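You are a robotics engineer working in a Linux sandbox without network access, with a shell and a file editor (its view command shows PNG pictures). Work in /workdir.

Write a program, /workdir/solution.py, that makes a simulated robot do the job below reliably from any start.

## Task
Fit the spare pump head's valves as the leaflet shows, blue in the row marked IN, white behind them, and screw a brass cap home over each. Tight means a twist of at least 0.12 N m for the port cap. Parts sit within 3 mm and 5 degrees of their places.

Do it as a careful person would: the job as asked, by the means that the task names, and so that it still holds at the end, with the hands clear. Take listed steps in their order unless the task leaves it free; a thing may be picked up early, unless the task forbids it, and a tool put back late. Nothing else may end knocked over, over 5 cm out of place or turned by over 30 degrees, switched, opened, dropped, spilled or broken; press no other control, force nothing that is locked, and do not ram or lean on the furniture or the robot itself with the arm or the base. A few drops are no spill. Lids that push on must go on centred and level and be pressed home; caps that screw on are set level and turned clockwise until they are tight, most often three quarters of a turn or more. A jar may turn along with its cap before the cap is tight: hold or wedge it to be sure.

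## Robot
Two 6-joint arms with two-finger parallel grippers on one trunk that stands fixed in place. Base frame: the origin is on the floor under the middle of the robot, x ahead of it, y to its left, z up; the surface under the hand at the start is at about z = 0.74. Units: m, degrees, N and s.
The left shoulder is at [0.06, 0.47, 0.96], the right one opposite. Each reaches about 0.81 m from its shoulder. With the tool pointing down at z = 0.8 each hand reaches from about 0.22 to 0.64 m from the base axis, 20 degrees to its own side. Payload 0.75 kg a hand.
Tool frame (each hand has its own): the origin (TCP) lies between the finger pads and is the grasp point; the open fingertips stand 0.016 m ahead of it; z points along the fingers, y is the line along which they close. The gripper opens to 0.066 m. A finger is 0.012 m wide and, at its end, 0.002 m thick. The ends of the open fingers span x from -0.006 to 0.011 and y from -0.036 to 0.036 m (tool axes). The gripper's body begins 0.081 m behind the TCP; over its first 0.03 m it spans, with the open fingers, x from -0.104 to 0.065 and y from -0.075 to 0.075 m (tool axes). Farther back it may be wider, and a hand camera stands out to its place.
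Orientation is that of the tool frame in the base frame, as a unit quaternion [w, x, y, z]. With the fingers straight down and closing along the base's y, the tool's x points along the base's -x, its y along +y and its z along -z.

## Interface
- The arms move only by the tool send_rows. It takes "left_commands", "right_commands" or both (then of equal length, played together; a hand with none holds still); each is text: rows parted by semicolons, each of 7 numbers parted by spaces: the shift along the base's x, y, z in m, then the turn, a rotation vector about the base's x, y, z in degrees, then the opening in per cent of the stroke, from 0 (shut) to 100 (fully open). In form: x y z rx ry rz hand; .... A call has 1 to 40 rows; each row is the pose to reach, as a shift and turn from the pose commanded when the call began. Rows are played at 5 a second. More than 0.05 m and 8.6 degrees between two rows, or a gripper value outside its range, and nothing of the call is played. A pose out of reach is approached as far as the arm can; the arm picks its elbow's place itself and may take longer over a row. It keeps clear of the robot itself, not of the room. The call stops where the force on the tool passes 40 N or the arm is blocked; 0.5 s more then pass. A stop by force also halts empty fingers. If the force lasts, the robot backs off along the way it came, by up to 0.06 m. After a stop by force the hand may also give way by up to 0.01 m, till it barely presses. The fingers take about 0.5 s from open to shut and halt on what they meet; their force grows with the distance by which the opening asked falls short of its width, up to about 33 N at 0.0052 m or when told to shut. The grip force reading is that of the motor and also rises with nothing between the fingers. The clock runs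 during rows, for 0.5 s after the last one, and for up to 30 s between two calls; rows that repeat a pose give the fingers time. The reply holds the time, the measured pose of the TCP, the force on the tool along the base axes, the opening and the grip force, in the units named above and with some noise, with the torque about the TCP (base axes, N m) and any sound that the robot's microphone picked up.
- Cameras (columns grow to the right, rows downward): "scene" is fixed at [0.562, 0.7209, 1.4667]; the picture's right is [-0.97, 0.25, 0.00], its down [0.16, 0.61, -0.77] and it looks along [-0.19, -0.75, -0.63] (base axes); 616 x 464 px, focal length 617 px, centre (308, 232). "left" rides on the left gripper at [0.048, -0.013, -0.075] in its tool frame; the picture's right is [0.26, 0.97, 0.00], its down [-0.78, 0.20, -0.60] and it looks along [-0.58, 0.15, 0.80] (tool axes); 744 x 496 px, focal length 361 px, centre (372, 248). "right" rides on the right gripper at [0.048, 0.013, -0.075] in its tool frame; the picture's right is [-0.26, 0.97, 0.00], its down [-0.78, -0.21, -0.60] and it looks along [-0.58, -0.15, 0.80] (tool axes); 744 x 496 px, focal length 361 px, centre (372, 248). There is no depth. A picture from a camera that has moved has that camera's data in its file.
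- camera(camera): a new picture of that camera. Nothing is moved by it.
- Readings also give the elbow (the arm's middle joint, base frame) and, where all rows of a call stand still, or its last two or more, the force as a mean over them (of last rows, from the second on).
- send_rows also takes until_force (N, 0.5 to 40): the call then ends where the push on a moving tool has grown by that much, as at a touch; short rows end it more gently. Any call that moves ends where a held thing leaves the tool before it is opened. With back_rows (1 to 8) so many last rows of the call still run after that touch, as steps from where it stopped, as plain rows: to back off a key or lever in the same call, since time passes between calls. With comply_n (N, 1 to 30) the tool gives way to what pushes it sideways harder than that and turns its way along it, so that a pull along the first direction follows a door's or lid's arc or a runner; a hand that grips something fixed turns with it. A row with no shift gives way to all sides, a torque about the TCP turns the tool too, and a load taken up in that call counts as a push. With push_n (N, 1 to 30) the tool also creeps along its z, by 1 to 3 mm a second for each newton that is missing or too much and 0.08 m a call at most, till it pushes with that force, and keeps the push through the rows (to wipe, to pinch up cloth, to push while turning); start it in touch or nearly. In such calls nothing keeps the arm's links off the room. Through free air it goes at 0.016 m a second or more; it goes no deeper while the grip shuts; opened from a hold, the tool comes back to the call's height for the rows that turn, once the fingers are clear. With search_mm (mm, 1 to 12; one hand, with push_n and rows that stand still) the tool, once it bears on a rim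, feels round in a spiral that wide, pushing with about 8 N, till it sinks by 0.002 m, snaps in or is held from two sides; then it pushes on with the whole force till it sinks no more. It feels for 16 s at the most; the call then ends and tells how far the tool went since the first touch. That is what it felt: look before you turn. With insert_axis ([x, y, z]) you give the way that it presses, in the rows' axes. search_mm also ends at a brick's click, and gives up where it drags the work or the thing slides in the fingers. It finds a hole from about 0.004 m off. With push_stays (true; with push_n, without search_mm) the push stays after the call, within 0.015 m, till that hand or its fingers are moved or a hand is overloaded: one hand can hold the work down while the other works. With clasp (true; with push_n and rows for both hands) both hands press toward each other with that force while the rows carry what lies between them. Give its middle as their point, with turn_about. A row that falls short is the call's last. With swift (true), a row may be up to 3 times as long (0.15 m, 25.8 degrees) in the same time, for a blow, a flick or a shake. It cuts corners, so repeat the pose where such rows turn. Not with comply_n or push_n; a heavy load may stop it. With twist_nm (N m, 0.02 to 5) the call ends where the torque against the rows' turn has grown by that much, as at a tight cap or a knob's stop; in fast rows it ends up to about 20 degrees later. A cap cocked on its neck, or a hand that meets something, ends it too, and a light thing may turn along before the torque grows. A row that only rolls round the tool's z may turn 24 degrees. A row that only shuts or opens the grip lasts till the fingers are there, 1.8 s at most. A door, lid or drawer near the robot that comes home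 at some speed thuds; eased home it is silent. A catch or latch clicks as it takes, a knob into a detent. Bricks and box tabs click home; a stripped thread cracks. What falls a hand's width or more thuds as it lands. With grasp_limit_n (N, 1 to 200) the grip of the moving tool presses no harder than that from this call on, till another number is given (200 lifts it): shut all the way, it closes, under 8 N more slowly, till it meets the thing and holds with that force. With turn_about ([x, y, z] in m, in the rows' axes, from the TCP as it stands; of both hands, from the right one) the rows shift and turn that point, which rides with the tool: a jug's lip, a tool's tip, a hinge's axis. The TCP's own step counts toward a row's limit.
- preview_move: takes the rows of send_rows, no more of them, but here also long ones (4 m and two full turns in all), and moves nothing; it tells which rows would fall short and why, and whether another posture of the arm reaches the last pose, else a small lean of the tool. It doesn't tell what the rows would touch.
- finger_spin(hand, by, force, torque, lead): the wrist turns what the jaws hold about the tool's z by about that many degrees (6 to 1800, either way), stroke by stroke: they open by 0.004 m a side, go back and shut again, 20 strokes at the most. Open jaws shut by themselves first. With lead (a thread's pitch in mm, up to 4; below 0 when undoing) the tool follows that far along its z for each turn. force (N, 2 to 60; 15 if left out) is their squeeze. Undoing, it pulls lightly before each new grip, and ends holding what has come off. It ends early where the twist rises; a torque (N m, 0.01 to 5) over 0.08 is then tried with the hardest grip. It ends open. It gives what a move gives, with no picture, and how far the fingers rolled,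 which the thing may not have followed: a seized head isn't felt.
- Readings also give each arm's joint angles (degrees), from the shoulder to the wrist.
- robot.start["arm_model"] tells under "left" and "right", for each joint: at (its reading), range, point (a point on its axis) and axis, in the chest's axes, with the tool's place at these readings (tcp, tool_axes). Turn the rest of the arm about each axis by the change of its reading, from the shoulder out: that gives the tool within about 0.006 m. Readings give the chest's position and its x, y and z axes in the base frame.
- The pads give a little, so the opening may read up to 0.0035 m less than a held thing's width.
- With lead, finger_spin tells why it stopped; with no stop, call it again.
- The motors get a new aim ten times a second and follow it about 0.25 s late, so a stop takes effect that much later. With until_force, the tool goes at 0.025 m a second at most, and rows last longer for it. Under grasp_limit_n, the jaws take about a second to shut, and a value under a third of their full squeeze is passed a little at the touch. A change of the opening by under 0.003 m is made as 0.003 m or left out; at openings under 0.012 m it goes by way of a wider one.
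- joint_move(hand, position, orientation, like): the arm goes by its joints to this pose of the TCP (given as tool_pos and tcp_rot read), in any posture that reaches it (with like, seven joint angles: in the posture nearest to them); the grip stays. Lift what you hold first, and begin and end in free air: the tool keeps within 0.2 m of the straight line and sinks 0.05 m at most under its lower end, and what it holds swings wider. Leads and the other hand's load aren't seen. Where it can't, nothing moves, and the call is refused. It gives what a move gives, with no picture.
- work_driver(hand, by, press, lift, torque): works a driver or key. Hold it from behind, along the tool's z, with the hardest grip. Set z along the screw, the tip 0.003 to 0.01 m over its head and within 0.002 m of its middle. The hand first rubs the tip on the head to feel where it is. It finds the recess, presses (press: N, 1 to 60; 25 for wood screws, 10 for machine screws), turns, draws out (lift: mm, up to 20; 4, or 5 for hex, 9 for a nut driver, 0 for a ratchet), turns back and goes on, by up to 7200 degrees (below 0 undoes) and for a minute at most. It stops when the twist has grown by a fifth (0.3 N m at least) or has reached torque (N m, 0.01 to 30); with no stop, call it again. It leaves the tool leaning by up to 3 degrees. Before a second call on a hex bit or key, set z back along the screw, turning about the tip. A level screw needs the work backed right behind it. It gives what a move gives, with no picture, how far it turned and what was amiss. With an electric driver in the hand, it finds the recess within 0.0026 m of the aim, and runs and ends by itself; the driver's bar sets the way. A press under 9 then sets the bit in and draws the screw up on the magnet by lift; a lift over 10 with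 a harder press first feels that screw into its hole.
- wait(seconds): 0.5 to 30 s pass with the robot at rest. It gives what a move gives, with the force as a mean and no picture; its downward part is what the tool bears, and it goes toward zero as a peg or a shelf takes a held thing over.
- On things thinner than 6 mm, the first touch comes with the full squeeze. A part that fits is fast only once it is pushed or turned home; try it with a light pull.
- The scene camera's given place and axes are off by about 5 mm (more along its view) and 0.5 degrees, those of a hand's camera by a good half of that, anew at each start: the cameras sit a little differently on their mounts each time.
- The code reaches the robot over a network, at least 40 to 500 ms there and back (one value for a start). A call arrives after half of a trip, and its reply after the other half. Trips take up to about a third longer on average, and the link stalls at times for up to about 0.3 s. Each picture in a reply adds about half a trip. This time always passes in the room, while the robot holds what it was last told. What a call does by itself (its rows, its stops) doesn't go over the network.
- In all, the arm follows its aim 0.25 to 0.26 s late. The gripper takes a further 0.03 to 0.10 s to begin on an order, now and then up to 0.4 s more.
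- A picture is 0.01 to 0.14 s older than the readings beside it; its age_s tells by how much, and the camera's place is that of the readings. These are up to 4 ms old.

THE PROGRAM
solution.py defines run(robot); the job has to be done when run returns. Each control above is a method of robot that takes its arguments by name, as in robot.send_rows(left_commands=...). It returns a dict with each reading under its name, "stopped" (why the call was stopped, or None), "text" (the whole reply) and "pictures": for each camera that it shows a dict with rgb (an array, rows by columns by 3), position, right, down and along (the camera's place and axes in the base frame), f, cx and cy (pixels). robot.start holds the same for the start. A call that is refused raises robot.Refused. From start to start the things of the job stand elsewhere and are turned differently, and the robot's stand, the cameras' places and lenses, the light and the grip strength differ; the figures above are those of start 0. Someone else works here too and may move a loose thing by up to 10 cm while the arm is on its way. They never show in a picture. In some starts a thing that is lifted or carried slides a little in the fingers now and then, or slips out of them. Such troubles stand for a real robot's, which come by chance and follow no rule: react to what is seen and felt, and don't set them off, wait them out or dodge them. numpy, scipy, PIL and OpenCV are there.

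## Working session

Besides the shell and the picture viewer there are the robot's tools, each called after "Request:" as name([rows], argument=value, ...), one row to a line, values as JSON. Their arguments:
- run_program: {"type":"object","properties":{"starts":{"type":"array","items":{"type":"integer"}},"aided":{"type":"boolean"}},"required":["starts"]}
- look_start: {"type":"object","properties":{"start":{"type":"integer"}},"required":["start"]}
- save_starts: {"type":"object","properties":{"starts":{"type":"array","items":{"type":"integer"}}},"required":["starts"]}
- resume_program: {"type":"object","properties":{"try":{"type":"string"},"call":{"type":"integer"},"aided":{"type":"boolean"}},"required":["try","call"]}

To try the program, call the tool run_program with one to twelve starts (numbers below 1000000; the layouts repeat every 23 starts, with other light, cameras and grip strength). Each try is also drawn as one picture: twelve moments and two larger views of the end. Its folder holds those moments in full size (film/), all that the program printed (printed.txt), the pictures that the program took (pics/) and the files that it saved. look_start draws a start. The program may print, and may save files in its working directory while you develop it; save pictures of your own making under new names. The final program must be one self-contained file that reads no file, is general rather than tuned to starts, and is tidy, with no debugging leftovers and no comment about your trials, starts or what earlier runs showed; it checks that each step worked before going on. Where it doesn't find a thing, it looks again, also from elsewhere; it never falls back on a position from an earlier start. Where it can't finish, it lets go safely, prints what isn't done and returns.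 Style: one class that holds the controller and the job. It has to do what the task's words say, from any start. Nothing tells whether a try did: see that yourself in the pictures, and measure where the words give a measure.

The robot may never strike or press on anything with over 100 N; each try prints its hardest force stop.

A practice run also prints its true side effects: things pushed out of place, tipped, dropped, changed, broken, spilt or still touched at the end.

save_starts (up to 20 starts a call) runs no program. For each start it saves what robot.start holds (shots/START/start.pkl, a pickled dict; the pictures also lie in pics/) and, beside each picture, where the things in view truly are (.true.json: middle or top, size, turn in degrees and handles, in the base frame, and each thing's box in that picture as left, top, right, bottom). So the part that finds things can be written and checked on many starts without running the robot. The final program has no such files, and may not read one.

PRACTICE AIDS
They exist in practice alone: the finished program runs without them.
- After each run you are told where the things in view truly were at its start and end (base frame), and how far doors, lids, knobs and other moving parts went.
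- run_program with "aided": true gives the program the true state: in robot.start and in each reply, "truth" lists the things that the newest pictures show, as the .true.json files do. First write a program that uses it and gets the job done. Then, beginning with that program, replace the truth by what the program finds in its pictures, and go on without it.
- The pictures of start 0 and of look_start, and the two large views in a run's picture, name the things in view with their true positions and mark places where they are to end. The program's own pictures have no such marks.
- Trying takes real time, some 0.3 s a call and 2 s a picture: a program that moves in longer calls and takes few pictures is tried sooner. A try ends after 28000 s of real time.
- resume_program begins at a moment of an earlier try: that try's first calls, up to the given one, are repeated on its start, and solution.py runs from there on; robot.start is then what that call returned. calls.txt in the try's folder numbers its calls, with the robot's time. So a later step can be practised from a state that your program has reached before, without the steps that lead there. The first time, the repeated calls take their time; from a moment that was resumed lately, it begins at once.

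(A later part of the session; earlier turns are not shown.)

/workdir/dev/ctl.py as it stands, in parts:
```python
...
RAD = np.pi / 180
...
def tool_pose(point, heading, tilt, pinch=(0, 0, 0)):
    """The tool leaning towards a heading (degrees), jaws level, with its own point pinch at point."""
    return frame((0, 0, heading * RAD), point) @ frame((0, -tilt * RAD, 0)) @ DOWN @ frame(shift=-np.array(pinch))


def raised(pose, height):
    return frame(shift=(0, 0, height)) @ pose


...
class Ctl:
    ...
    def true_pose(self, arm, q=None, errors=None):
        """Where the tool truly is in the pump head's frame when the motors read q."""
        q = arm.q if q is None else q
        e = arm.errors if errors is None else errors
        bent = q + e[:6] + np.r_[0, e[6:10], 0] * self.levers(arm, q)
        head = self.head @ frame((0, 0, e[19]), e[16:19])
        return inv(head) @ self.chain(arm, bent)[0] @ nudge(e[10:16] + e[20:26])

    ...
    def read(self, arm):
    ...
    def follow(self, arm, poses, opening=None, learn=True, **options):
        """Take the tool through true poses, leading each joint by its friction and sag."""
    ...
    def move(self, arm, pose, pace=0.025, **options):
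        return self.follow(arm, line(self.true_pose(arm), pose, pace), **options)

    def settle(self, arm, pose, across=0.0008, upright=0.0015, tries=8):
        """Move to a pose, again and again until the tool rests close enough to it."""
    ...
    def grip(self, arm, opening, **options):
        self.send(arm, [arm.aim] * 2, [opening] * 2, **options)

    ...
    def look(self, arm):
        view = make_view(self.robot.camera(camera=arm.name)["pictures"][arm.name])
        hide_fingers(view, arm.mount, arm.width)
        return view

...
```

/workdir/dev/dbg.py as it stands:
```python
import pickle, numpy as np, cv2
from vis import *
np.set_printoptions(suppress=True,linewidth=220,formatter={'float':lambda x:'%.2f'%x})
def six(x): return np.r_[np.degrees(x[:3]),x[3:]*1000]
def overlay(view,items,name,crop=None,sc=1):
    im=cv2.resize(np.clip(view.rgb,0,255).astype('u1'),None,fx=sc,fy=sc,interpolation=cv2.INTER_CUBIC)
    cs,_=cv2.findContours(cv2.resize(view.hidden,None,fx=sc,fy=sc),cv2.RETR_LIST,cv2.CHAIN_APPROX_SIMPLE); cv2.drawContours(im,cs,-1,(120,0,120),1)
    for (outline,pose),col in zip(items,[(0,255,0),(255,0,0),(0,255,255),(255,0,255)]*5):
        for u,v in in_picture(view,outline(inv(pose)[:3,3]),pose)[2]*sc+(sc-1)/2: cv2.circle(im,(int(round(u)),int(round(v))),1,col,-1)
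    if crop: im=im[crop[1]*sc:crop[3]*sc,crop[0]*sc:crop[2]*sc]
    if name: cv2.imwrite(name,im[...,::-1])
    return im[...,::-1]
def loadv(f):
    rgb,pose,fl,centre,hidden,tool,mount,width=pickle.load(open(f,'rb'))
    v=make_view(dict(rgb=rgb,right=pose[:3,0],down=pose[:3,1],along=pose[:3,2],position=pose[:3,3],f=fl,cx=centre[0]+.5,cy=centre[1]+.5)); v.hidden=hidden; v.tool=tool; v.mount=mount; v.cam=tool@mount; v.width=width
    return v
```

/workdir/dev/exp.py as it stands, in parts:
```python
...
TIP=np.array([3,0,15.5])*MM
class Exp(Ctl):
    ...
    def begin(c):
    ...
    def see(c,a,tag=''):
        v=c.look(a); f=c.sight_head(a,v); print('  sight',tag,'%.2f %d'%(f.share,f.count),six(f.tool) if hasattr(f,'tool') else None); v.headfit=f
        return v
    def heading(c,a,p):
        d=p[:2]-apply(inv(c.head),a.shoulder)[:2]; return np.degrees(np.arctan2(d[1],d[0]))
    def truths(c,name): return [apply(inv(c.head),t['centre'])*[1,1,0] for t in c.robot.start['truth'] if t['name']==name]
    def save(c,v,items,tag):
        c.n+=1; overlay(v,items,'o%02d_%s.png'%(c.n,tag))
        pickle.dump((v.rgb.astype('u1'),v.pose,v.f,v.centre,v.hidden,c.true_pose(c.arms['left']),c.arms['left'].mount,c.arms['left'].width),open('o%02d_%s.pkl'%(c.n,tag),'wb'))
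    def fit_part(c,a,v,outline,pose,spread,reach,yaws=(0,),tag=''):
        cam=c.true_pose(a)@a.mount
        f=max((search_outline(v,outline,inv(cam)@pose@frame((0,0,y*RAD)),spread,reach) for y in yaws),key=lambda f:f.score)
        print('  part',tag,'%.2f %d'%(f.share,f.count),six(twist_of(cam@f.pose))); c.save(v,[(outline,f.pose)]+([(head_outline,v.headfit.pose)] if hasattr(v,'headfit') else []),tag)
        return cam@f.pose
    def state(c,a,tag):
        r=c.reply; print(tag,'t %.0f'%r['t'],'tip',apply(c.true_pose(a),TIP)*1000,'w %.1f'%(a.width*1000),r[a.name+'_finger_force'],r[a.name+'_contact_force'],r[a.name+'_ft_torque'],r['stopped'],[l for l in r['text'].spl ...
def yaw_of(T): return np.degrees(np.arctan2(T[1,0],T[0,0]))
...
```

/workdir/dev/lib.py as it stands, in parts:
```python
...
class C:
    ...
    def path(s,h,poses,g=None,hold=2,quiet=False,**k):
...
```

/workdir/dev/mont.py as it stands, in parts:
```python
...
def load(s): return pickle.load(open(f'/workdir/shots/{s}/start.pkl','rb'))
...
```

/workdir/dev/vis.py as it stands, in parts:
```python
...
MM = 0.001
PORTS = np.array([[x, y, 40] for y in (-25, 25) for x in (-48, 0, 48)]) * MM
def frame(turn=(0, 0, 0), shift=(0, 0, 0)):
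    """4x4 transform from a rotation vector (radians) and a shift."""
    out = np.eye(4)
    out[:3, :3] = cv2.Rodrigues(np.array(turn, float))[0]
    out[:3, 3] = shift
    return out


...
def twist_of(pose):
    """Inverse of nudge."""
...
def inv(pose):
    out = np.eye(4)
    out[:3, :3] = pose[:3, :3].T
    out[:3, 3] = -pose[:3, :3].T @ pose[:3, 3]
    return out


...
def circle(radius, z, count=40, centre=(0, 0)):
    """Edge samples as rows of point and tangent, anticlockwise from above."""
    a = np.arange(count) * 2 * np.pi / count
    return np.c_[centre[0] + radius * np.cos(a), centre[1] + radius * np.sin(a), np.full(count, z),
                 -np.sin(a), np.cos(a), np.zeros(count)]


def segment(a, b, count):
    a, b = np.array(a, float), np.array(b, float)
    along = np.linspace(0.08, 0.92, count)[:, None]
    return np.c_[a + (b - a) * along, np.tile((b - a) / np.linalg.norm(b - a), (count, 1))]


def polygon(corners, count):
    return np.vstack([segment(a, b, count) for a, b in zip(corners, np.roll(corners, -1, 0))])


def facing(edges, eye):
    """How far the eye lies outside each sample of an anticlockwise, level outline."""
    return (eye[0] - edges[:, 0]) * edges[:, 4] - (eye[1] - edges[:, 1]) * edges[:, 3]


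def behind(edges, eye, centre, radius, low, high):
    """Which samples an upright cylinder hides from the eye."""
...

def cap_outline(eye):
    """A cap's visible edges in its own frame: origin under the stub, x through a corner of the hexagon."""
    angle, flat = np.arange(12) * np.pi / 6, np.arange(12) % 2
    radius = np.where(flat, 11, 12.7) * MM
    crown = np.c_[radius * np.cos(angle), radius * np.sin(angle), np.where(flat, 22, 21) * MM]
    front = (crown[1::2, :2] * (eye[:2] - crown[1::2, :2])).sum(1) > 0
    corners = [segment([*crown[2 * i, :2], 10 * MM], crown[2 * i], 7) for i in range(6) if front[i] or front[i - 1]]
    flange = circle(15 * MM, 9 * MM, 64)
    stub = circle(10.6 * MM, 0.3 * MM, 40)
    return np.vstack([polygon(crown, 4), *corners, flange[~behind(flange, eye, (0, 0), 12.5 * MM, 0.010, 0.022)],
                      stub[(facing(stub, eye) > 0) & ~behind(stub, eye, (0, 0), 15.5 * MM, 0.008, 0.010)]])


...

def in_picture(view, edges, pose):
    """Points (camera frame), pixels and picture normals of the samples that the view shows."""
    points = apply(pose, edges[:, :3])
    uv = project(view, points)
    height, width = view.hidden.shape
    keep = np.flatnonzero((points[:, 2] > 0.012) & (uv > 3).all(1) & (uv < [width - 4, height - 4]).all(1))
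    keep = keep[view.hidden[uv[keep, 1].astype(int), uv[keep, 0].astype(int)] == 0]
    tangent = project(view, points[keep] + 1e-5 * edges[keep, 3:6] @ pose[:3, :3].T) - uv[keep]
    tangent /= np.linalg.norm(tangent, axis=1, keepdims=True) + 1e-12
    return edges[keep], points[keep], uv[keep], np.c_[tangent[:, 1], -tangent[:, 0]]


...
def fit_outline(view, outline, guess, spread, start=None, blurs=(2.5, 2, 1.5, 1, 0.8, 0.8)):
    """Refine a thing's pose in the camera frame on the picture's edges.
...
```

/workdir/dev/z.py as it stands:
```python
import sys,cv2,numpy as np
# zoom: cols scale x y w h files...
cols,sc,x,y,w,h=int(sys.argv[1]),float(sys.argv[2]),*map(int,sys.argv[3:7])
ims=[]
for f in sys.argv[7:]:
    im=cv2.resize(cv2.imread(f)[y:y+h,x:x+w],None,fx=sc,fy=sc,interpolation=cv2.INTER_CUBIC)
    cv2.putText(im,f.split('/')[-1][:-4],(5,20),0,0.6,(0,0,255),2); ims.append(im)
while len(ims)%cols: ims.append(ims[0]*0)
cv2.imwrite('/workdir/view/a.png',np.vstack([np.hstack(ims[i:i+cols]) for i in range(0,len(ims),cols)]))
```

View /workdir/view/a.png

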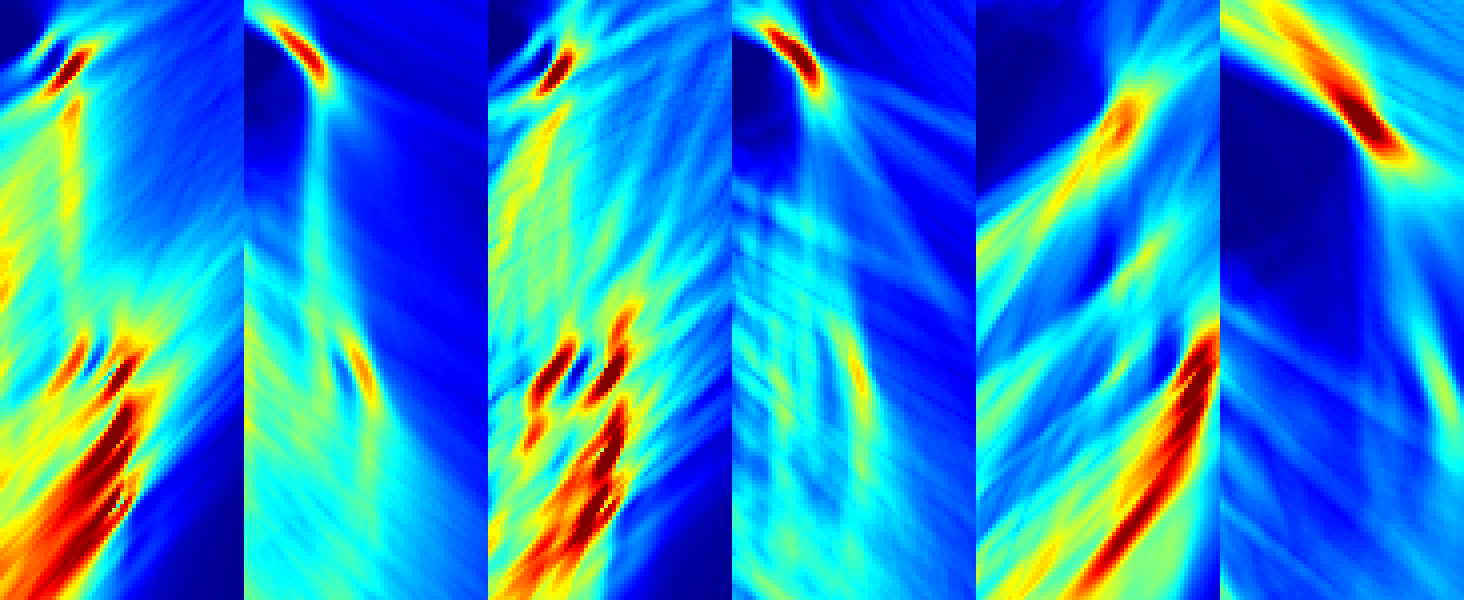

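```bash
cd /workdir
python3 - <<'E'
p='/workdir/dev/vis.py'; s=open(p).read()
a=s.index('def cap_outline'); b=s.index('def in_picture(')
s=s[:a]+'''def near_side(eye, radius, z, count):
    edges = circle(radius * MM, z * MM, count)
    return edges[facing(edges, eye) > 0]


def flanks(eye, radius, low, high, count):
    """The two upright lines that bound a cylinder as the eye sees it."""
    towards, half = np.arctan2(eye[1], eye[0]), np.arccos(min(1, radius * MM / np.hypot(*eye[:2])))
    feet = [radius * np.array([np.cos(towards + turn), np.sin(towards + turn)]) for turn in (-half, half)]
    return np.vstack([segment(np.r_[foot, low] * MM, np.r_[foot, high] * MM, count) for foot in feet])


def cap_outline(eye):
    """A cap's visible edges in its own frame: origin under the stub, x through a corner of the hexagon."""
    angle, flat = np.arange(12) * np.pi / 6, np.arange(12) % 2
    radius = np.where(flat, 11, 12.7) * MM
    crown = np.c_[radius * np.cos(angle), radius * np.sin(angle), np.where(flat, 22, 21) * MM]
    front = (crown[1::2, :2] * (eye[:2] - crown[1::2, :2])).sum(1) > 0
    corners = [segment([*crown[2 * i, :2], 10 * MM], crown[2 * i], 7) for i in range(6) if front[i] or front[i - 1]]
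    flange = circle(15 * MM, 9 * MM, 64)
    stub = np.vstack([near_side(eye, 12.2, 2.5, 40)])
    return np.vstack([polygon(crown, 4), *corners, flange[~behind(flange, eye, (0, 0), 12.5 * MM, 0.010, 0.022)],
                      near_side(eye, 14.7, 7.2, 48), stub[~behind(stub, eye, (0, 0), 15.3 * MM, 0.007, 0.009)]])


def valve_outline(eye):
    """A valve's visible edges in its own frame: origin under the base."""
    ring = circle(10 * MM, 9.4 * MM, 48)
    lower = np.vstack([ring, near_side(eye, 7.4, 9.8, 24), near_side(eye, 9.9, 6.6, 32), near_side(eye, 9.6, 3, 32),
                       flanks(eye, 7.4, 11, 24, 6), flanks(eye, 10, 4, 9, 3)])
    return np.vstack([circle(7.45 * MM, 24.9 * MM, 48), near_side(eye, 6.3, 26, 24),
                      lower[~behind(lower, eye, (0, 0), 7.3 * MM, 0.010, 0.026)]])


'''+s[b:]
open(p,'w').write(s)
E
cat > dev/c5.py <<'E'
import sys,glob; sys.path.insert(0,'/workdir/dev')
from dbg import *; from ctl import *
for n0,n1,p in (('04','05',[-150.1,-50.4,0]),('13','14',[-140.6,15.8,0])):
    v=loadv(glob.glob('runs/011_start0/o%s*.pkl'%n0)[0]); held=inv(v.tool)@frame((0,0,2.06),np.array(p)*MM)
    for n in (n0,n1,'%02d'%(int(n1)+1)):
        v=loadv(glob.glob('runs/011_start0/o%s*.pkl'%n)[0]); g=inv(v.mount)@held
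        fs=[fit_outline(v,valve_outline,g,[.01,.1,.001,.002,.001,.002],g@frame(shift=(0,0,.02))@frame((0,t*RAD,0))@frame(shift=(0,0,-.02))) for t in (-8,-4,0,4,8)]
        for f in fs: print(n,'%.1f %.2f'%(f.score,f.share),six(twist_of(inv(g)@f.pose)))
E
python3 dev/c5.py
cat > solution.py <<'E'
import sys; sys.path.insert(0,'/workdir/dev')
from exp import *
def run(robot):
    c=Exp(robot); c.begin(); a=c.arms['left']; up=np.array([0,0,1.])*MM
    rng=np.random.default_rng(0)
    V=c.truths('inlet valve')
    p=V[0]; hd=c.heading(a,p); tilt=27
    c.move(a,tool_pose(p+75*up,hd,tilt,TIP),opening=.04)
    T=c.fit_part(a,c.look(a),valve_outline,frame(shift=p),[.01,.01,.001,.01,.01,.002],30,tag='high')
    c.settle(a,tool_pose(T[:3,3]+19*up,hd,tilt,TIP))
    c.grip(a,0); c.state(a,'shut')
    T=c.fit_part(a,c.look(a),valve_outline,flat(T),[.01,.01,.001,.003,.003,.002],10,tag='shut')
    held=inv(c.true_pose(a))@T
    c.move(a,raised(c.true_pose(a),.06)); c.state(a,'lift')
    P=PORTS[1]; hd2=c.heading(a,P); goal=frame((0,0,(yaw_of(T)+hd2-hd)*RAD),P)
    c.settle(a,raised(goal,.008)@inv(held),.002,.003)
    v=c.see(a); T=c.fit_part(a,v,valve_outline,c.true_pose(a)@held,[.005,.005,.001,.002,.002,.002],10,tag='over'); held=inv(c.true_pose(a))@T
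    c.settle(a,raised(goal,.003)@inv(held))
    val=lambda:(c.true_pose(a)@held)[:3,3]*1000-[0,-25,0]
    for i in range(26):
        g=frame(shift=np.r_[rng.uniform(-1.3,1.3,2)*MM*(i<25),0])@goal
        c.settle(a,raised(g,-.008)@inv(held),.001,.002,3); p0=val()
        c.move(a,raised(g,-.018)@inv(held),pace=.003,learn=False); print('peck',p0,val(),c.reply['left_contact_force'])
    c.grip(a,.024); c.state(a,'open'); c.save(c.look(a),[],'let')
    c.move(a,tool_pose(P+45*up,hd2,20,TIP),opening=.04)
    v=c.see(a); c.fit_part(a,v,valve_outline,raised(goal,-.02),[.02,.02,.001,.001,.001,.004],10,tag='after')
E
```

```text
04 50.0 0.76 [-0.22 -1.12 -0.00 -0.24 -0.06 0.23]
04 50.0 0.76 [-0.22 -1.11 0.00 -0.25 -0.06 0.23]
04 50.0 0.76 [-0.22 -1.11 0.00 -0.25 -0.06 0.24]
04 49.9 0.76 [-0.23 -1.11 -0.00 -0.24 -0.06 0.23]
04 50.0 0.76 [-0.22 -1.11 -0.00 -0.25 -0.06 0.23]
05 41.9 0.69 [-0.01 -1.07 -0.00 -0.26 0.09 0.29]
05 41.9 0.69 [-0.01 -1.08 -0.00 -0.26 0.09 0.30]
05 41.7 0.68 [-0.01 -1.07 -0.00 -0.27 0.09 0.30]
05 41.9 0.69 [-0.01 -1.07 -0.00 -0.26 0.09 0.29]
05 41.9 0.69 [-0.01 -1.07 -0.00 -0.25 0.09 0.29]
06 41.6 0.68 [-0.09 -0.94 0.00 -0.11 0.02 0.11]
06 41.5 0.68 [-0.09 -0.94 -0.00 -0.10 0.02 0.10]
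06 41.5 0.68 [-0.09 -0.94 0.00 -0.11 0.02 0.11]
06 41.6 0.68 [-0.09 -0.94 0.00 -0.11 0.02 0.11]
06 41.0 0.67 [-0.08 -0.94 0.00 -0.10 0.02 0.10]
13 40.7 0.67 [-0.22 -1.49 0.00 -0.19 -0.11 0.48]
13 40.8 0.67 [-0.22 -1.49 0.00 -0.18 -0.11 0.48]
13 40.8 0.67 [-0.22 -1.49 0.00 -0.19 -0.11 0.48]
13 40.8 0.67 [-0.22 -1.49 0.00 -0.19 -0.11 0.48]
13 40.8 0.67 [-0.22 -1.49 0.00 -0.19 -0.11 0.48]
14 44.0 0.70 [-0.02 -0.96 -0.00 -0.24 0.14 0.08]
14 44.0 0.70 [-0.02 -0.96 -0.00 -0.24 0.14 0.08]
14 43.9 0.70 [-0.02 -0.96 -0.00 -0.25 0.14 0.08]
14 44.0 0.70 [-0.02 -0.95 -0.00 -0.24 0.13 0.07]
14 43.2 0.69 [-0.01 -0.95 0.00 -0.23 0.15 0.07]
15 46.3 0.72 [-0.06 -0.82 -0.00 -0.14 0.11 -0.05]
15 46.3 0.72 [-0.06 -0.82 -0.00 -0.14 0.11 -0.05]
15 46.1 0.72 [-0.05 -0.82 0.00 -0.14 0.11 -0.05]
15 46.4 0.72 [-0.05 -0.82 -0.00 -0.15 0.11 -0.05]
15 46.3 0.72 [-0.06 -0.82 -0.00 -0.14 0.11 -0.05]
```

Request:
run_program(starts=[0], aided=true)

```text
start 0: the program ran to its end; ended at 182 s after 97 calls; force stops 0; side effects: none; picture: runs/012_start0/film.png
truly, at the start (base frame, m): inlet valve middle [0.575, 0.164, 0.753], turned -171.0 degrees; inlet valve middle [0.614, 0.112, 0.753], turned -98.0 degrees; inlet valve middle [0.661, 0.084, 0.753], turned 91.0 degrees; outlet valve middle [0.428, -0.146, 0.753], turned -130.0 degrees; outlet valve middle [0.375, -0.048, 0.753], turned -83.0 degrees; outlet valve middle [0.413, -0.076, 0.753], turned -173.0 degrees; port cap middle [0.391, 0.195, 0.751], turned -135.0 degrees; port cap middle [0.479, 0.17, 0.751], turned 38.0 degrees; port cap middle [0.375, 0.127, 0.751], turned -136.0 degrees; port cap middle [0.436, 0.114, 0.751], turned 21.0 degrees; port cap middle [0.376, 0.027, 0.751], turned -169.0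 degrees; port cap middle [0.306, 0.043, 0.751], turned -155.0 degrees; nozzle kit box middle [0.612, 0.23, 0.75], turned -42.0 degrees; brown mailer right inner wall middle [0.63, 0.34, 0.741], turned to -0.0 degrees (shut 90.0, open 0.0)
truly, at the end (base frame, m): inlet valve middle [0.486, 0.04, 0.773], turned 170.0 degrees; inlet valve middle [0.614, 0.112, 0.753], turned -98.0 degrees; inlet valve middle [0.661, 0.084, 0.753], turned 91.0 degrees; outlet valve middle [0.428, -0.146, 0.753], turned -130.0 degrees; outlet valve middle [0.375, -0.048, 0.753], turned -83.0 degrees; outlet valve middle [0.413, -0.076, 0.753], turned -173.0 degrees; port cap middle [0.391, 0.195, 0.751], turned -135.0 degrees; port cap middle [0.479, 0.17, 0.751], turned 38.0 degrees; port cap middle [0.375, 0.127, 0.751], turned -136.0 degrees; port cap middle [0.436, 0.114, 0.751], turned 21.0 degrees; port cap middle [0.376, 0.027, 0.751], turned -169.0 degrees; port cap middle [0.306, 0.043, 0.751], turned -155.0 degrees; leaflet middle [0.692, -0.083, 0.873], turned -131.0 degrees; nozzle kit box middle [0.612, 0.23, 0.75], turned -42.0 degrees; tap lever middle [0.465, -0.489, 1.02], turned to -0.0 degrees (shut 0.0, open 90.0); brown mailer right inner wall middle [0.63, 0.34, 0.741], turned to -0.0 degrees (shut 90.0, open 0.0)
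truly, parts that move: brown mailer right inner wall turns from 90 (shut) to 0 (open) degrees: -0 at the start, -0 to -0 on the way, -0 at the end; tap lever turns from 0 (shut) to 90 (open) degrees: -0 at the start, -0 to -0 on the way, -0 at the end; brown mailer right back ear turns from 90 (shut) to 0 (open) degrees: 0 at the start, 0 to 0 on the way, 0 at the end; brown mailer right lid wing turns from 90 (shut) to 0 (open) degrees: 0 at the start, 0 to 0 on the way, 0 at the end
4]
peck [0.66 -1.46 33.84] [0.31 -0.17 22.89] [-1.4, 0.5, -2.1]
  settle 2 [0.05 0.12 1.13]
peck [-1.23 -1.05 33.13] [0.20 0.94 30.69] [-8.3, 7.1, 5.4]
  settle 2 [-0.44 -0.27 -0.17]
peck [0.37 0.71 31.82] [0.15 2.36 30.38] [-2.7, 2.3, 7.6]
  settle 1 [0.33 0.38 -1.28]
peck [0.62 0.98 30.72] [0.48 0.95 24.00] [-1.2, 2.5, -0.5]
  settle 3 [0.92 0.53 6.03]
peck [1.13 1.89 38.05] [0.05 1.53 22.33] [1.0, -1.8, -1.0]
  settle 1 [-0.55 0.31 1.60]
peck [0.21 -0.92 33.61] [0.41 0.38 22.64] [-1.6, 2.3, -1.9]
  settle 1 [0.28 -0.00 -0.08]
peck [1.07 -1.15 31.92] [0.25 -0.08 23.40] [1.3, -0.4, -1.2]
  settle 1 [0.14 -0.07 0.44]
peck [0.74 -0.81 32.45] [0.48 -0.25 22.26] [1.0, 0.6, -0.6]
  settle 2 [-0.22 0.47 -0.88]
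peck [0.68 0.51 31.11] [0.49 1.81 30.81] [-7.9, 8.3, 7.7]
  settle 1 [0.21 -0.24 -1.56]
peck [-0.31 -0.49 30.44] [0.15 -0.20 21.70] [1.0, -1.6, -2.4]
  settle 2 [0.48 -0.14 1.83]
peck [-0.63 -1.05 33.83] [-0.02 1.51 30.26] [-7.5, 6.3, 5.8]
  settle 1 [-0.65 -0.13 0.46]
peck [-0.13 0.18 32.45] [0.35 -0.04 21.19] [1.5, -0.7, -1.3]
  settle 1 [0.70 0.68 0.55]
peck [1.09 0.52 32.56] [0.32 -0.12 21.01] [-1.6, 0.5, -0.6]
  settle 2 [-0.54 0.02 -1.76]
peck [0.75 1.24 30.23] [0.57 2.55 30.67] [-3.9, 5.5, 4.0]
  settle 1 [0.63 0.63 -0.29]
peck [1.13 1.06 31.71] [0.36 1.15 22.70] [-4.2, 5.9, -1.8]
  settle 2 [-0.35 0.75 0.15]
peck [0.17 0.37 32.14] [0.26 1.71 29.78] [-3.6, 4.2, 9.6]
  settle 1 [-0.36 -0.21 -0.23]
peck [-1.36 0.42 31.78] [-0.09 2.89 30.30] [-5.9, 6.0, 6.1]
  settle 1 [-0.07 0.51 0.23]
peck [-0.11 0.06 32.23] [0.36 1.08 24.54] [4.2, -3.4, -3.1]
  settle 3 [-0.39 -0.69 -0.78]
peck [-0.41 0.24 31.21] [0.06 0.60 21.38] [4.2, -3.7, -0.4]
  settle 2 [0.10 0.12 -1.70]
peck [1.11 -0.35 30.29] [0.68 -0.07 22.99] [-2.2, 3.4, -2.6]
  settle 2 [-0.11 0.64 -0.48]
peck [-0.01 0.11 31.52] [0.20 0.11 20.79] [4.2, -2.9, -1.9]
  settle 3 [0.03 -0.55 -0.67]
peck [0.28 -1.03 31.32] [0.21 0.08 22.99] [-3.3, 4.3, -2.2]
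  settle 3 [-0.05 -1.91 -0.20]
peck [-0.33 -1.09 31.79] [0.32 0.95 20.51] [4.5, -5.8, 3.4]
  settle 1 [0.14 -0.99 0.71]
peck [-0.55 -0.65 32.71] [0.11 0.20 21.21] [0.7, -1.0, -1.5]
  settle 1 [-0.39 -0.27 -0.14]
peck [-1.37 0.66 31.86] [-0.03 1.86 29.81] [-4.6, 2.8, 8.6]
  settle 3 [0.14 1.32 1.91]
peck [0.11 1.40 33.91] [0.26 1.99 29.10] [-2.8, 4.4, 2.0]
open t 180 tip [-0.67 -20.62 46.78] w 23.6 0.0 [1.4, -0.6, 2.2] [0.14, 0.23, 0.04] None []
  sight  0.66 388 [0.01 -0.02 -0.06 0.00 -0.14 0.02]
  part after 0.41 154 [0.31 0.36 -13.82 -0.09 -25.17 20.20]
```

```bash
cd /workdir; grep -v settle runs/012_start0/printed.txt | head -90; tail -1 runs/012_start0/calls.txt
```

```text
  sight  0.68 536 [1.26 -0.48 -4.93 -1.23 5.78 0.45]
  sight  0.68 458 [-0.06 -0.13 -0.11 0.41 0.94 -0.73]
  sight  0.59 345 [0.06 -0.03 -0.05 0.23 0.66 -0.30]
  part high 0.76 150 [0.11 0.21 -0.00 -151.45 -49.62 -1.39]
shut t 27 tip [-152.18 -49.34 16.96] w 13.5 33.4 [5.8, -2.7, 0.7] [0.06, 0.18, 0.04] None []
  part shut 0.70 102 [0.35 0.32 0.00 -152.02 -50.56 -0.22]
lift t 30 tip [-151.49 -51.71 73.66] w 13.5 33.0 [-0.9, 1.0, -1.3] [0.04, 0.19, 0.04] None []
  sight  0.59 326 [-0.03 0.03 -0.00 -0.23 0.03 -0.27]
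  part over 0.68 101 [-0.25 0.05 -13.86 0.42 -25.84 46.85]
peck [0.66 -1.46 33.84] [0.31 -0.17 22.89] [-1.4, 0.5, -2.1]
peck [-1.23 -1.05 33.13] [0.20 0.94 30.69] [-8.3, 7.1, 5.4]
peck [0.37 0.71 31.82] [0.15 2.36 30.38] [-2.7, 2.3, 7.6]
peck [0.62 0.98 30.72] [0.48 0.95 24.00] [-1.2, 2.5, -0.5]
peck [1.13 1.89 38.05] [0.05 1.53 22.33] [1.0, -1.8, -1.0]
peck [0.21 -0.92 33.61] [0.41 0.38 22.64] [-1.6, 2.3, -1.9]
peck [1.07 -1.15 31.92] [0.25 -0.08 23.40] [1.3, -0.4, -1.2]
peck [0.74 -0.81 32.45] [0.48 -0.25 22.26] [1.0, 0.6, -0.6]
peck [0.68 0.51 31.11] [0.49 1.81 30.81] [-7.9, 8.3, 7.7]
peck [-0.31 -0.49 30.44] [0.15 -0.20 21.70] [1.0, -1.6, -2.4]
peck [-0.63 -1.05 33.83] [-0.02 1.51 30.26] [-7.5, 6.3, 5.8]
peck [-0.13 0.18 32.45] [0.35 -0.04 21.19] [1.5, -0.7, -1.3]
peck [1.09 0.52 32.56] [0.32 -0.12 21.01] [-1.6, 0.5, -0.6]
peck [0.75 1.24 30.23] [0.57 2.55 30.67] [-3.9, 5.5, 4.0]
peck [1.13 1.06 31.71] [0.36 1.15 22.70] [-4.2, 5.9, -1.8]
peck [0.17 0.37 32.14] [0.26 1.71 29.78] [-3.6, 4.2, 9.6]
peck [-1.36 0.42 31.78] [-0.09 2.89 30.30] [-5.9, 6.0, 6.1]
peck [-0.11 0.06 32.23] [0.36 1.08 24.54] [4.2, -3.4, -3.1]
peck [-0.41 0.24 31.21] [0.06 0.60 21.38] [4.2, -3.7, -0.4]
peck [1.11 -0.35 30.29] [0.68 -0.07 22.99] [-2.2, 3.4, -2.6]
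peck [-0.01 0.11 31.52] [0.20 0.11 20.79] [4.2, -2.9, -1.9]
peck [0.28 -1.03 31.32] [0.21 0.08 22.99] [-3.3, 4.3, -2.2]
peck [-0.33 -1.09 31.79] [0.32 0.95 20.51] [4.5, -5.8, 3.4]
peck [-0.55 -0.65 32.71] [0.11 0.20 21.21] [0.7, -1.0, -1.5]
peck [-1.37 0.66 31.86] [-0.03 1.86 29.81] [-4.6, 2.8, 8.6]
peck [0.11 1.40 33.91] [0.26 1.99 29.10] [-2.8, 4.4, 2.0]
open t 180 tip [-0.67 -20.62 46.78] w 23.6 0.0 [1.4, -0.6, 2.2] [0.14, 0.23, 0.04] None []
  sight  0.66 388 [0.01 -0.02 -0.06 0.00 -0.14 0.02]
  part after 0.41 154 [0.31 0.36 -13.82 -0.09 -25.17 20.20]
97 182.2 s camera
```

```bash
cd /workdir
cat >> dev/exp.py <<'E'
class Counting:
    def __init__(s,robot,n=0): s._r=robot; s.n=n; s.start=robot.start; s.Refused=robot.Refused
    def __getattr__(s,k):
        f=getattr(s._r,k)
        def g(**kw): s.n+=1; return f(**kw)
        return g
def checkpoint(c,tag,extra=None):
    d={k:v for k,v in c.__dict__.items() if k!='robot'}; pickle.dump((d,c.robot.n,extra),open('ck_%s.pkl'%tag,'wb')); print('CHECKPOINT',tag,'call',c.robot.n)
def restore(cls,robot,path):
    d,n,extra=pickle.load(open('/workdir/runs/'+path,'rb')); c=cls.__new__(cls); c.__dict__.update(d); c.robot=Counting(robot,n); return c,extra
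def about(P,deg): return frame((0,0,deg*RAD),P)@frame(shift=-np.array(P))
up=np.array([0,0,1.])*MM
def nearest(c,a,L): return min(L,key=lambda p:np.linalg.norm(p-[0,-.07,0]))
E
cat > solution.py <<'E'
import sys,time; sys.path.insert(0,'/workdir/dev')
from exp import *
def run(robot):
    print(time.ctime())
    c=Exp(Counting(robot)); c.begin(); a=c.arms['left']
    p=nearest(c,a,c.truths('inlet valve')); hd=c.heading(a,p); tilt=27
    c.move(a,tool_pose(p+75*up,hd,tilt,TIP),opening=.04)
    T=c.fit_part(a,c.look(a),valve_outline,frame(shift=p),[.01,.01,.001,.01,.01,.002],30,tag='high')
    c.settle(a,tool_pose(T[:3,3]+19*up,hd,tilt,TIP),.0012)
    c.grip(a,0); c.state(a,'shut')
    T=c.fit_part(a,c.look(a),valve_outline,flat(T),[.01,.01,.001,.003,.003,.002],10,tag='shut')
    held=inv(c.true_pose(a))@T
    c.move(a,raised(c.true_pose(a),.06))
    P=PORTS[1]; hd2=c.heading(a,P); goal=frame((0,0,(yaw_of(T)+hd2-hd)*RAD),P-[0,.0007,0])
    c.settle(a,raised(goal,.005)@inv(held),.0012,.003)
    for i in range(4):
        c.move(a,raised(goal,-.019)@inv(held),pace=.005,learn=False); z=(c.true_pose(a)@held)[2,3]; print('z',z)
        if z<.026: break
        c.settle(a,raised(goal,-.006)@inv(held),.001,.002,3)
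    c.grip(a,.024); c.move(a,tool_pose(P+45*up,hd2,20,TIP),opening=.04); c.see(a)
    p=nearest(c,a,c.truths('port cap')); hd=c.heading(a,p); tilt=25
    c.move(a,tool_pose(p+75*up,hd,tilt,TIP),opening=.04)
    T=c.fit_part(a,c.look(a),cap_outline,frame(shift=p),[.01,.01,.2,.01,.01,.002],30,(0,15,30,45),tag='high')
    hd+=(yaw_of(T)-hd+30)%60-30; T=frame((0,0,hd*RAD),T[:3,3])
    c.settle(a,tool_pose(T[:3,3]+15*up,hd,tilt,TIP),.0012)
    T=c.fit_part(a,c.look(a),cap_outline,flat(T),[.01,.01,.05,.003,.003,.002],10,tag='at')
    c.grip(a,0); c.state(a,'shut')
    T=c.fit_part(a,c.look(a),cap_outline,flat(T),[.01,.01,.05,.003,.003,.002],10,tag='shut')
    held=inv(c.true_pose(a))@T
    c.move(a,raised(c.true_pose(a),.065))
    goal=frame((0,0,(hd2+30)*RAD),P)
    c.settle(a,raised(goal,.011)@inv(held),.001,.003)
    v=c.see(a); T=c.fit_part(a,v,cap_outline,c.true_pose(a)@held,[.01,.05,.01,.002,.002,.002],10,tag='over'); held=inv(c.true_pose(a))@T
    c.settle(a,raised(goal,.009)@inv(held))
    checkpoint(c,'over',(held,goal,hd2))
    cap=lambda:six(twist_of(c.true_pose(a)@held))
    for d in (3,-1,-5):
        c.move(a,raised(goal,d*MM)@inv(held),pace=.003,learn=False); c.state(a,'down %d'%d); print('   cap',cap())
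    c.fit_part(a,c.look(a),cap_outline,c.true_pose(a)@held,[.03,.05,.03,.002,.002,.002],10,tag='down')
    for s in range(16):
        z=(c.true_pose(a)@held)[2,3]; g=frame((0,0,(hd2+30)*RAD),[*P[:2],z-(.004 if s<2 else .001)])
        stop=c.follow(a,[about(P,-t)@g@inv(held) for t in np.arange(0,60.1,7.5)],learn=False,twist_nm=.25); c.state(a,'stroke %d'%s); print('   cap',cap())
        if stop: break
        T=c.true_pose(a)@held; z=T[2,3]; g=frame((0,0,(hd2+30)*RAD),[*P[:2],z])
        c.grip(a,.036)
        c.follow(a,[about(P,-t)@tool_pose(g[:3,3]+15*up,hd2+30,tilt,TIP) for t in np.arange(60,-.1,-7.5)]); c.state(a,'back')
        T=c.fit_part(a,c.look(a),cap_outline,g,[.03,.03,.1,.002,.002,.002],10,tag='back')
        c.grip(a,0); held=inv(c.true_pose(a))@frame((0,0,(hd2+30)*RAD),T[:3,3]); c.state(a,'shut')
    checkpoint(c,'end',(held,goal,hd2))
    c.save(c.look(a),[],'end')
    print(time.ctime())
E
```

```text
(no output)
```

Request:
run_program(starts=[0,2], aided=true)

```text
start 0: the program ran to its end; ended at 261 s after 137 calls; force stops 6, the hardest at 62 N; side effects: none; picture: runs/013_start0/film.png
truly, at the start (base frame, m): inlet valve middle [0.575, 0.164, 0.753], turned -171.0 degrees; inlet valve middle [0.614, 0.112, 0.753], turned -98.0 degrees; inlet valve middle [0.661, 0.084, 0.753], turned 91.0 degrees; outlet valve middle [0.428, -0.146, 0.753], turned -130.0 degrees; outlet valve middle [0.375, -0.048, 0.753], turned -83.0 degrees; outlet valve middle [0.413, -0.076, 0.753], turned -173.0 degrees; port cap middle [0.391, 0.195, 0.751], turned -135.0 degrees; port cap middle [0.479, 0.17, 0.751], turned 38.0 degrees; port cap middle [0.375, 0.127, 0.751], turned -136.0 degrees; port cap middle [0.436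, 0.114, 0.751], turned 21.0 degrees; port cap middle [0.376, 0.027, 0.751], turned -169.0 degrees; port cap middle [0.306, 0.043, 0.751], turned -155.0 degrees; nozzle kit box middle [0.612, 0.23, 0.75], turned -42.0 degrees; brown mailer right inner wall middle [0.63, 0.34, 0.741], turned to -0.0 degrees (shut 90.0, open 0.0)
truly, at the end (base frame, m): inlet valve middle [0.486, 0.04, 0.773], turned 173.0 degrees; inlet valve middle [0.614, 0.112, 0.753], turned -98.0 degrees; inlet valve middle [0.661, 0.084, 0.753], turned 91.0 degrees; outlet valve middle [0.428, -0.146, 0.753], turned -130.0 degrees; outlet valve middle [0.375, -0.048, 0.753], turned -83.0 degrees; outlet valve middle [0.413, -0.076, 0.753], turned -173.0 degrees; port cap middle [0.391, 0.195, 0.751], turned -135.0 degrees; port cap middle [0.479, 0.17, 0.751], turned 38.0 degrees; port cap middle [0.375, 0.127, 0.751], turned -136.0 degrees; port cap middle [0.436, 0.114, 0.751], turned 21.0 degrees; port cap middle [0.376, 0.027, 0.751], turned -169.0 degrees; port cap middle [0.306, 0.043, 0.751], turned -155.0 degrees; leaflet middle [0.692, -0.083, 0.873], turned -131.0 degrees; tap lever middle [0.465, -0.489, 1.02], turned to -0.0 degrees (shut 0.0, open 90.0); nozzle kit box middle [0.612, 0.23, 0.75], turned -42.0 degrees; brown mailer right inner wall middle [0.63, 0.34, 0.741], turned to -0.0 degrees (shut 90.0, open 0.0)
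truly, parts that move: brown mailer right inner wall turns from 90 (shut) to 0 (open) degrees: -0 at the start, -0 to -0 on the way, -0 at the end; tap lever turns from 0 (shut) to 90 (open) degrees: -0 at the start, -0 to -0 on the way, -0 at the end; brown mailer right back ear turns from 90 (shut) to 0 (open) degrees: 0 at the start, 0 to 0 on the way, 0 at the end; brown mailer right lid wing turns from 90 (shut) to 0 (open) degrees: 0 at the start, 0 to 0 on the way, 0 at the end
, -0.18, 0.06] None ['stops so far: 6, the hardest at 62 N']
   cap [-0.73 -1.27 60.20 -0.18 -22.22 71.42]
back t 215 tip [-1.32 -23.11 90.47] w 35.9 0.0 [1.2, -3.0, -0.6] [0.0, -0.06, -0.03] None ['stops so far: 6, the hardest at 62 N']
  part back 0.23 148 [-0.74 -0.61 117.39 -0.74 -23.92 73.19]
shut t 217 tip [-1.38 -23.16 90.56] w 0.0 25.8 [1.2, -1.8, -0.1] [-0.12, -0.14, -0.07] None ['stops so far: 6, the hardest at 62 N']
stroke 12 t 221 tip [-0.04 -22.41 92.64] w 0.0 25.7 [-6.9, 5.3, -1.8] [-0.16, -0.12, 0.03] None ['stops so far: 6, the hardest at 62 N']
   cap [-0.72 -1.21 60.38 0.04 -23.35 75.27]
back t 226 tip [-0.67 -22.51 93.54] w 35.9 0.0 [5.2, -5.8, -0.2] [0.09, 0.16, 0.02] None ['stops so far: 6, the hardest at 62 N']
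  part back 0.24 147 [0.26 -0.75 120.51 0.61 -23.65 76.07]
shut t 228 tip [-0.89 -22.57 93.62] w 0.0 25.6 [1.3, -0.6, -1.2] [-0.1, -0.11, -0.05] None ['stops so far: 6, the hardest at 62 N']
stroke 13 t 232 tip [-0.23 -21.04 96.72] w 0.0 26.0 [-6.2, 4.6, -0.9] [-0.14, -0.15, 0.07] None ['stops so far: 6, the hardest at 62 N']
   cap [-0.64 -1.28 60.19 -0.00 -22.86 79.17]
back t 237 tip [-1.72 -23.00 96.01] w 35.9 0.0 [-3.6, 3.7, -2.3] [-0.14, -0.16, -0.1] None ['stops so far: 6, the hardest at 62 N']
  part back 0.27 146 [2.04 -0.88 120.90 -0.04 -24.64 78.67]
shut t 239 tip [-1.37 -22.29 96.61] w 0.0 25.6 [-0.5, 2.0, -1.8] [-0.14, -0.16, -0.08] None ['stops so far: 6, the hardest at 62 N']
stroke 14 t 242 tip [0.82 -20.89 99.73] w 0.0 25.8 [-7.8, 6.9, -1.8] [-0.13, -0.19, 0.06] None ['stops so far: 6, the hardest at 62 N']
   cap [-0.61 -1.23 60.36 -0.13 -23.20 81.76]
back t 247 tip [-1.22 -24.11 98.28] w 35.9 0.1 [-2.2, 1.7, -0.8] [0.12, 0.05, 0.07] None ['stops so far: 6, the hardest at 62 N']
  part back 0.26 145 [1.67 -1.22 120.81 0.88 -26.01 80.64]
shut t 249 tip [-0.56 -22.32 98.87] w 0.0 25.6 [4.9, -6.6, 1.3] [0.23, 0.15, 0.04] None ['stops so far: 6, the hardest at 62 N']
stroke 15 t 253 tip [0.80 -20.26 102.48] w 0.0 26.1 [-5.7, 5.9, -1.5] [-0.01, 0.06, -0.02] None ['stops so far: 6, the hardest at 62 N']
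   cap [-0.79 -1.43 60.37 -1.16 -23.35 84.19]
back t 258 tip [0.18 -23.33 102.89] w 35.9 0.0 [-6.8, 8.4, -2.1] [-0.11, -0.16, -0.12] None ['stops so far: 6, the hardest at 62 N']
  part back 0.24 145 [0.90 -1.39 121.92 1.87 -25.71 83.08]
shut t 260 tip [0.10 -23.13 103.30] w 0.0 25.3 [-4.5, 4.6, -0.4] [-0.14, -0.14, -0.06] None ['stops so far: 6, the hardest at 62 N']
CHECKPOINT end call 136
Fri Dec 25 09:10:54 2026

start 2: the program ran to its end; ended at 252 s after 122 calls; force stops 0; side effects: ph cap3 is still touched; picture: runs/013_start2/film.png
truly, at the start (base frame, m): inlet valve middle [0.578, 0.18, 0.753], turned 4.0 degrees; inlet valve middle [0.611, 0.146, 0.753], turned 8.0 degrees; inlet valve middle [0.656, 0.119, 0.753], turned -67.0 degrees; outlet valve middle [0.324, -0.034, 0.753], turned -53.0 degrees; outlet valve middle [0.386, -0.095, 0.753], turned -105.0 degrees; outlet valve middle [0.442, -0.104, 0.753], turned -91.0 degrees; port cap middle [0.4, 0.172, 0.751], turned -118.0 degrees; port cap middle [0.525, 0.215, 0.751], turned -159.0 degrees; port cap middle [0.478, 0.148, 0.751], turned -135.0 degrees; port cap middle [0.398, 0.087, 0.751], turned -108.0 degrees; port cap middle [0.335, 0.056, 0.751], turned 107.0 degrees; port cap middle [0.257, 0.073, 0.751], turned 134.0 degrees; nozzle kit box middle [0.612, 0.23, 0.75], turned -42.0 degrees; leaflet middle [0.699, -0.107, 0.873], turned -127.0 degrees; brown mailer right inner wall middle [0.63, 0.341, 0.741], turned to -0.0 degrees (shut 90.0, open 0.0); brown mailer right wall top middle [0.654, 0.365, 0.741], turned to -0.0 degrees (shut 90.0, open 0.0)
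truly, at the end (base frame, m): inlet valve middle [0.611, 0.146, 0.753], turned 8.0 degrees; inlet valve middle [0.656, 0.119, 0.753], turned -67.0 degrees; outlet valve middle [0.324, -0.034, 0.753], turned -53.0 degrees; outlet valve middle [0.442, -0.104, 0.753], turned -91.0 degrees; port cap middle [0.4, 0.172, 0.751], turned -118.0 degrees; port cap middle [0.525, 0.215, 0.751], turned -159.0 degrees; port cap middle [0.478, 0.148, 0.751], turned -135.0 degrees; port cap middle [0.486, 0.041, 0.785], turned 44.0 degrees; port cap middle [0.335, 0.056, 0.751], turned 107.0 degrees; port cap middle [0.257, 0.073, 0.751], turned 134.0 degrees; nozzle kit box middle [0.612, 0.23, 0.75], turned -42.0 degrees; tap lever middle [0.465, -0.489, 1.02], turned to -0.0 degrees (shut 0.0, open 90.0); leaflet middle [0.699, -0.107, 0.873], turned -127.0 degrees; brown mailer right back ear middle [0.745, 0.34, 0.741], turned to 0.0 degrees (shut 90.0, open 0.0); brown mailer right lid wing middle [0.809, 0.287, 0.741], turned to 0.0 degrees (shut 90.0, open 0.0)
truly, parts that move: brown mailer right inner wall turns from 90 (shut) to 0 (open) degrees: -0 at the start, -0 to -0 on the way, -0 at the end; brown mailer right wall top turns from 90 (shut) to 0 (open) degrees: -0 at the start, -0 to -0 on the way, -0 at the end; brown mailer right lid wing turns from 90 (shut) to 0 (open) degrees: 0 at the start, 0 to 0 on the way, 0 at the end; tap lever turns from 0 (shut) to 90 (open) degrees: -0 at the start, -0 to -0 on the way, -0 at the end; brown mailer right outer wall turns from 90 (shut) to 0 (open) degrees: -0 at the start, -0 to -0 on the way, -0 at the end; brown mailer right back ear turns from 90 (shut) to 0 (open) degrees: 0 at the start, 0 to 0 on the way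, 0 at the end
67 148 [0.35 -0.30 116.85 0.08 -24.66 34.98]
shut t 183 tip [0.51 -25.52 50.64] w 21.2 22.6 [3.9, -5.0, 1.6] [0.21, 0.15, 0.06] None []
stroke 10 t 188 tip [-0.58 -25.64 50.69] w 20.9 22.9 [-0.3, -0.3, 0.1] [0.07, -0.26, 0.1] None []
   cap [0.20 0.21 59.29 -0.12 -24.83 35.02]
back t 192 tip [0.66 -24.92 49.95] w 36.0 0.1 [7.1, -7.3, -1.4] [0.1, 0.12, 0.03] None []
  part back 0.70 149 [0.44 -0.23 118.15 0.03 -24.78 34.72]
shut t 194 tip [0.28 -25.14 49.85] w 21.2 22.9 [4.9, -6.7, 1.5] [0.24, 0.16, 0.1] None []
stroke 11 t 199 tip [-0.43 -25.22 49.82] w 20.9 23.5 [2.9, -1.8, 0.3] [0.04, 0.24, -0.13] None []
   cap [0.05 0.15 59.43 -0.28 -24.83 34.68]
back t 204 tip [0.77 -24.50 49.67] w 36.0 0.1 [3.9, -5.8, -1.1] [0.16, 0.12, 0.05] None []
  part back 0.70 149 [0.52 -0.30 118.30 -0.17 -24.90 34.33]
shut t 206 tip [0.18 -24.88 49.75] w 21.2 22.6 [-2.8, 3.8, -0.2] [-0.31, -0.21, -0.05] None []
stroke 12 t 209 tip [-0.29 -24.99 49.50] w 20.9 23.1 [5.3, -4.4, -0.4] [0.28, 0.17, -0.1] None []
   cap [0.12 0.11 59.18 -0.52 -24.68 34.08]
back t 215 tip [-0.21 -24.91 50.54] w 36.0 0.2 [2.2, -1.6, -0.6] [0.11, 0.03, 0.04] None []
  part back 0.71 149 [0.70 -0.33 118.57 -0.07 -24.82 34.31]
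shut t 216 tip [-0.11 -24.67 50.55] w 20.9 23.1 [4.8, -7.0, 0.7] [0.32, 0.25, 0.12] None []
stroke 13 t 221 tip [-0.05 -24.72 50.57] w 20.9 23.4 [2.5, -2.7, 1.9] [0.08, 0.25, -0.04] None []
   cap [0.13 0.19 59.42 -0.23 -24.83 34.33]
back t 226 tip [1.05 -24.16 49.77] w 36.0 0.1 [5.2, -5.5, -0.8] [0.19, 0.13, 0.04] None []
  part back 0.70 149 [0.69 -0.40 118.66 -0.07 -24.66 34.29]
shut t 228 tip [0.18 -24.83 49.13] w 20.9 23.2 [6.7, -7.2, 1.4] [0.24, 0.19, 0.13] None []
stroke 14 t 232 tip [-0.09 -25.00 48.94] w 20.9 22.9 [1.6, -0.9, 2.6] [-0.01, 0.05, -0.03] None []
   cap [-0.07 0.15 59.37 -0.09 -24.73 34.09]
back t 237 tip [-0.01 -25.62 48.53] w 36.0 0.0 [-0.2, -0.7, -1.6] [0.0, -0.07, -0.03] None []
  part back 0.71 149 [0.77 -0.39 118.74 0.28 -24.79 33.82]
shut t 239 tip [0.27 -25.26 48.75] w 21.2 23.5 [3.1, -5.0, 0.1] [0.02, 0.21, 0.05] None []
stroke 15 t 244 tip [-0.12 -25.58 48.82] w 20.9 23.3 [-2.8, 0.9, -4.4] [-0.21, -0.2, 0.1] None []
   cap [0.24 -0.05 59.74 0.28 -25.29 33.89]
back t 249 tip [-0.08 -23.96 49.80] w 36.0 0.0 [5.0, -6.1, -1.3] [0.21, 0.09, 0.12] None []
  part back 0.69 149 [0.67 -0.44 118.82 0.08 -24.57 33.47]
shut t 251 tip [-0.01 -24.34 49.78] w 20.9 22.8 [-2.5, 3.0, -0.2] [-0.22, -0.2, -0.09] None []
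CHECKPOINT end call 121
Fri Dec 25 09:11:39 2026
```

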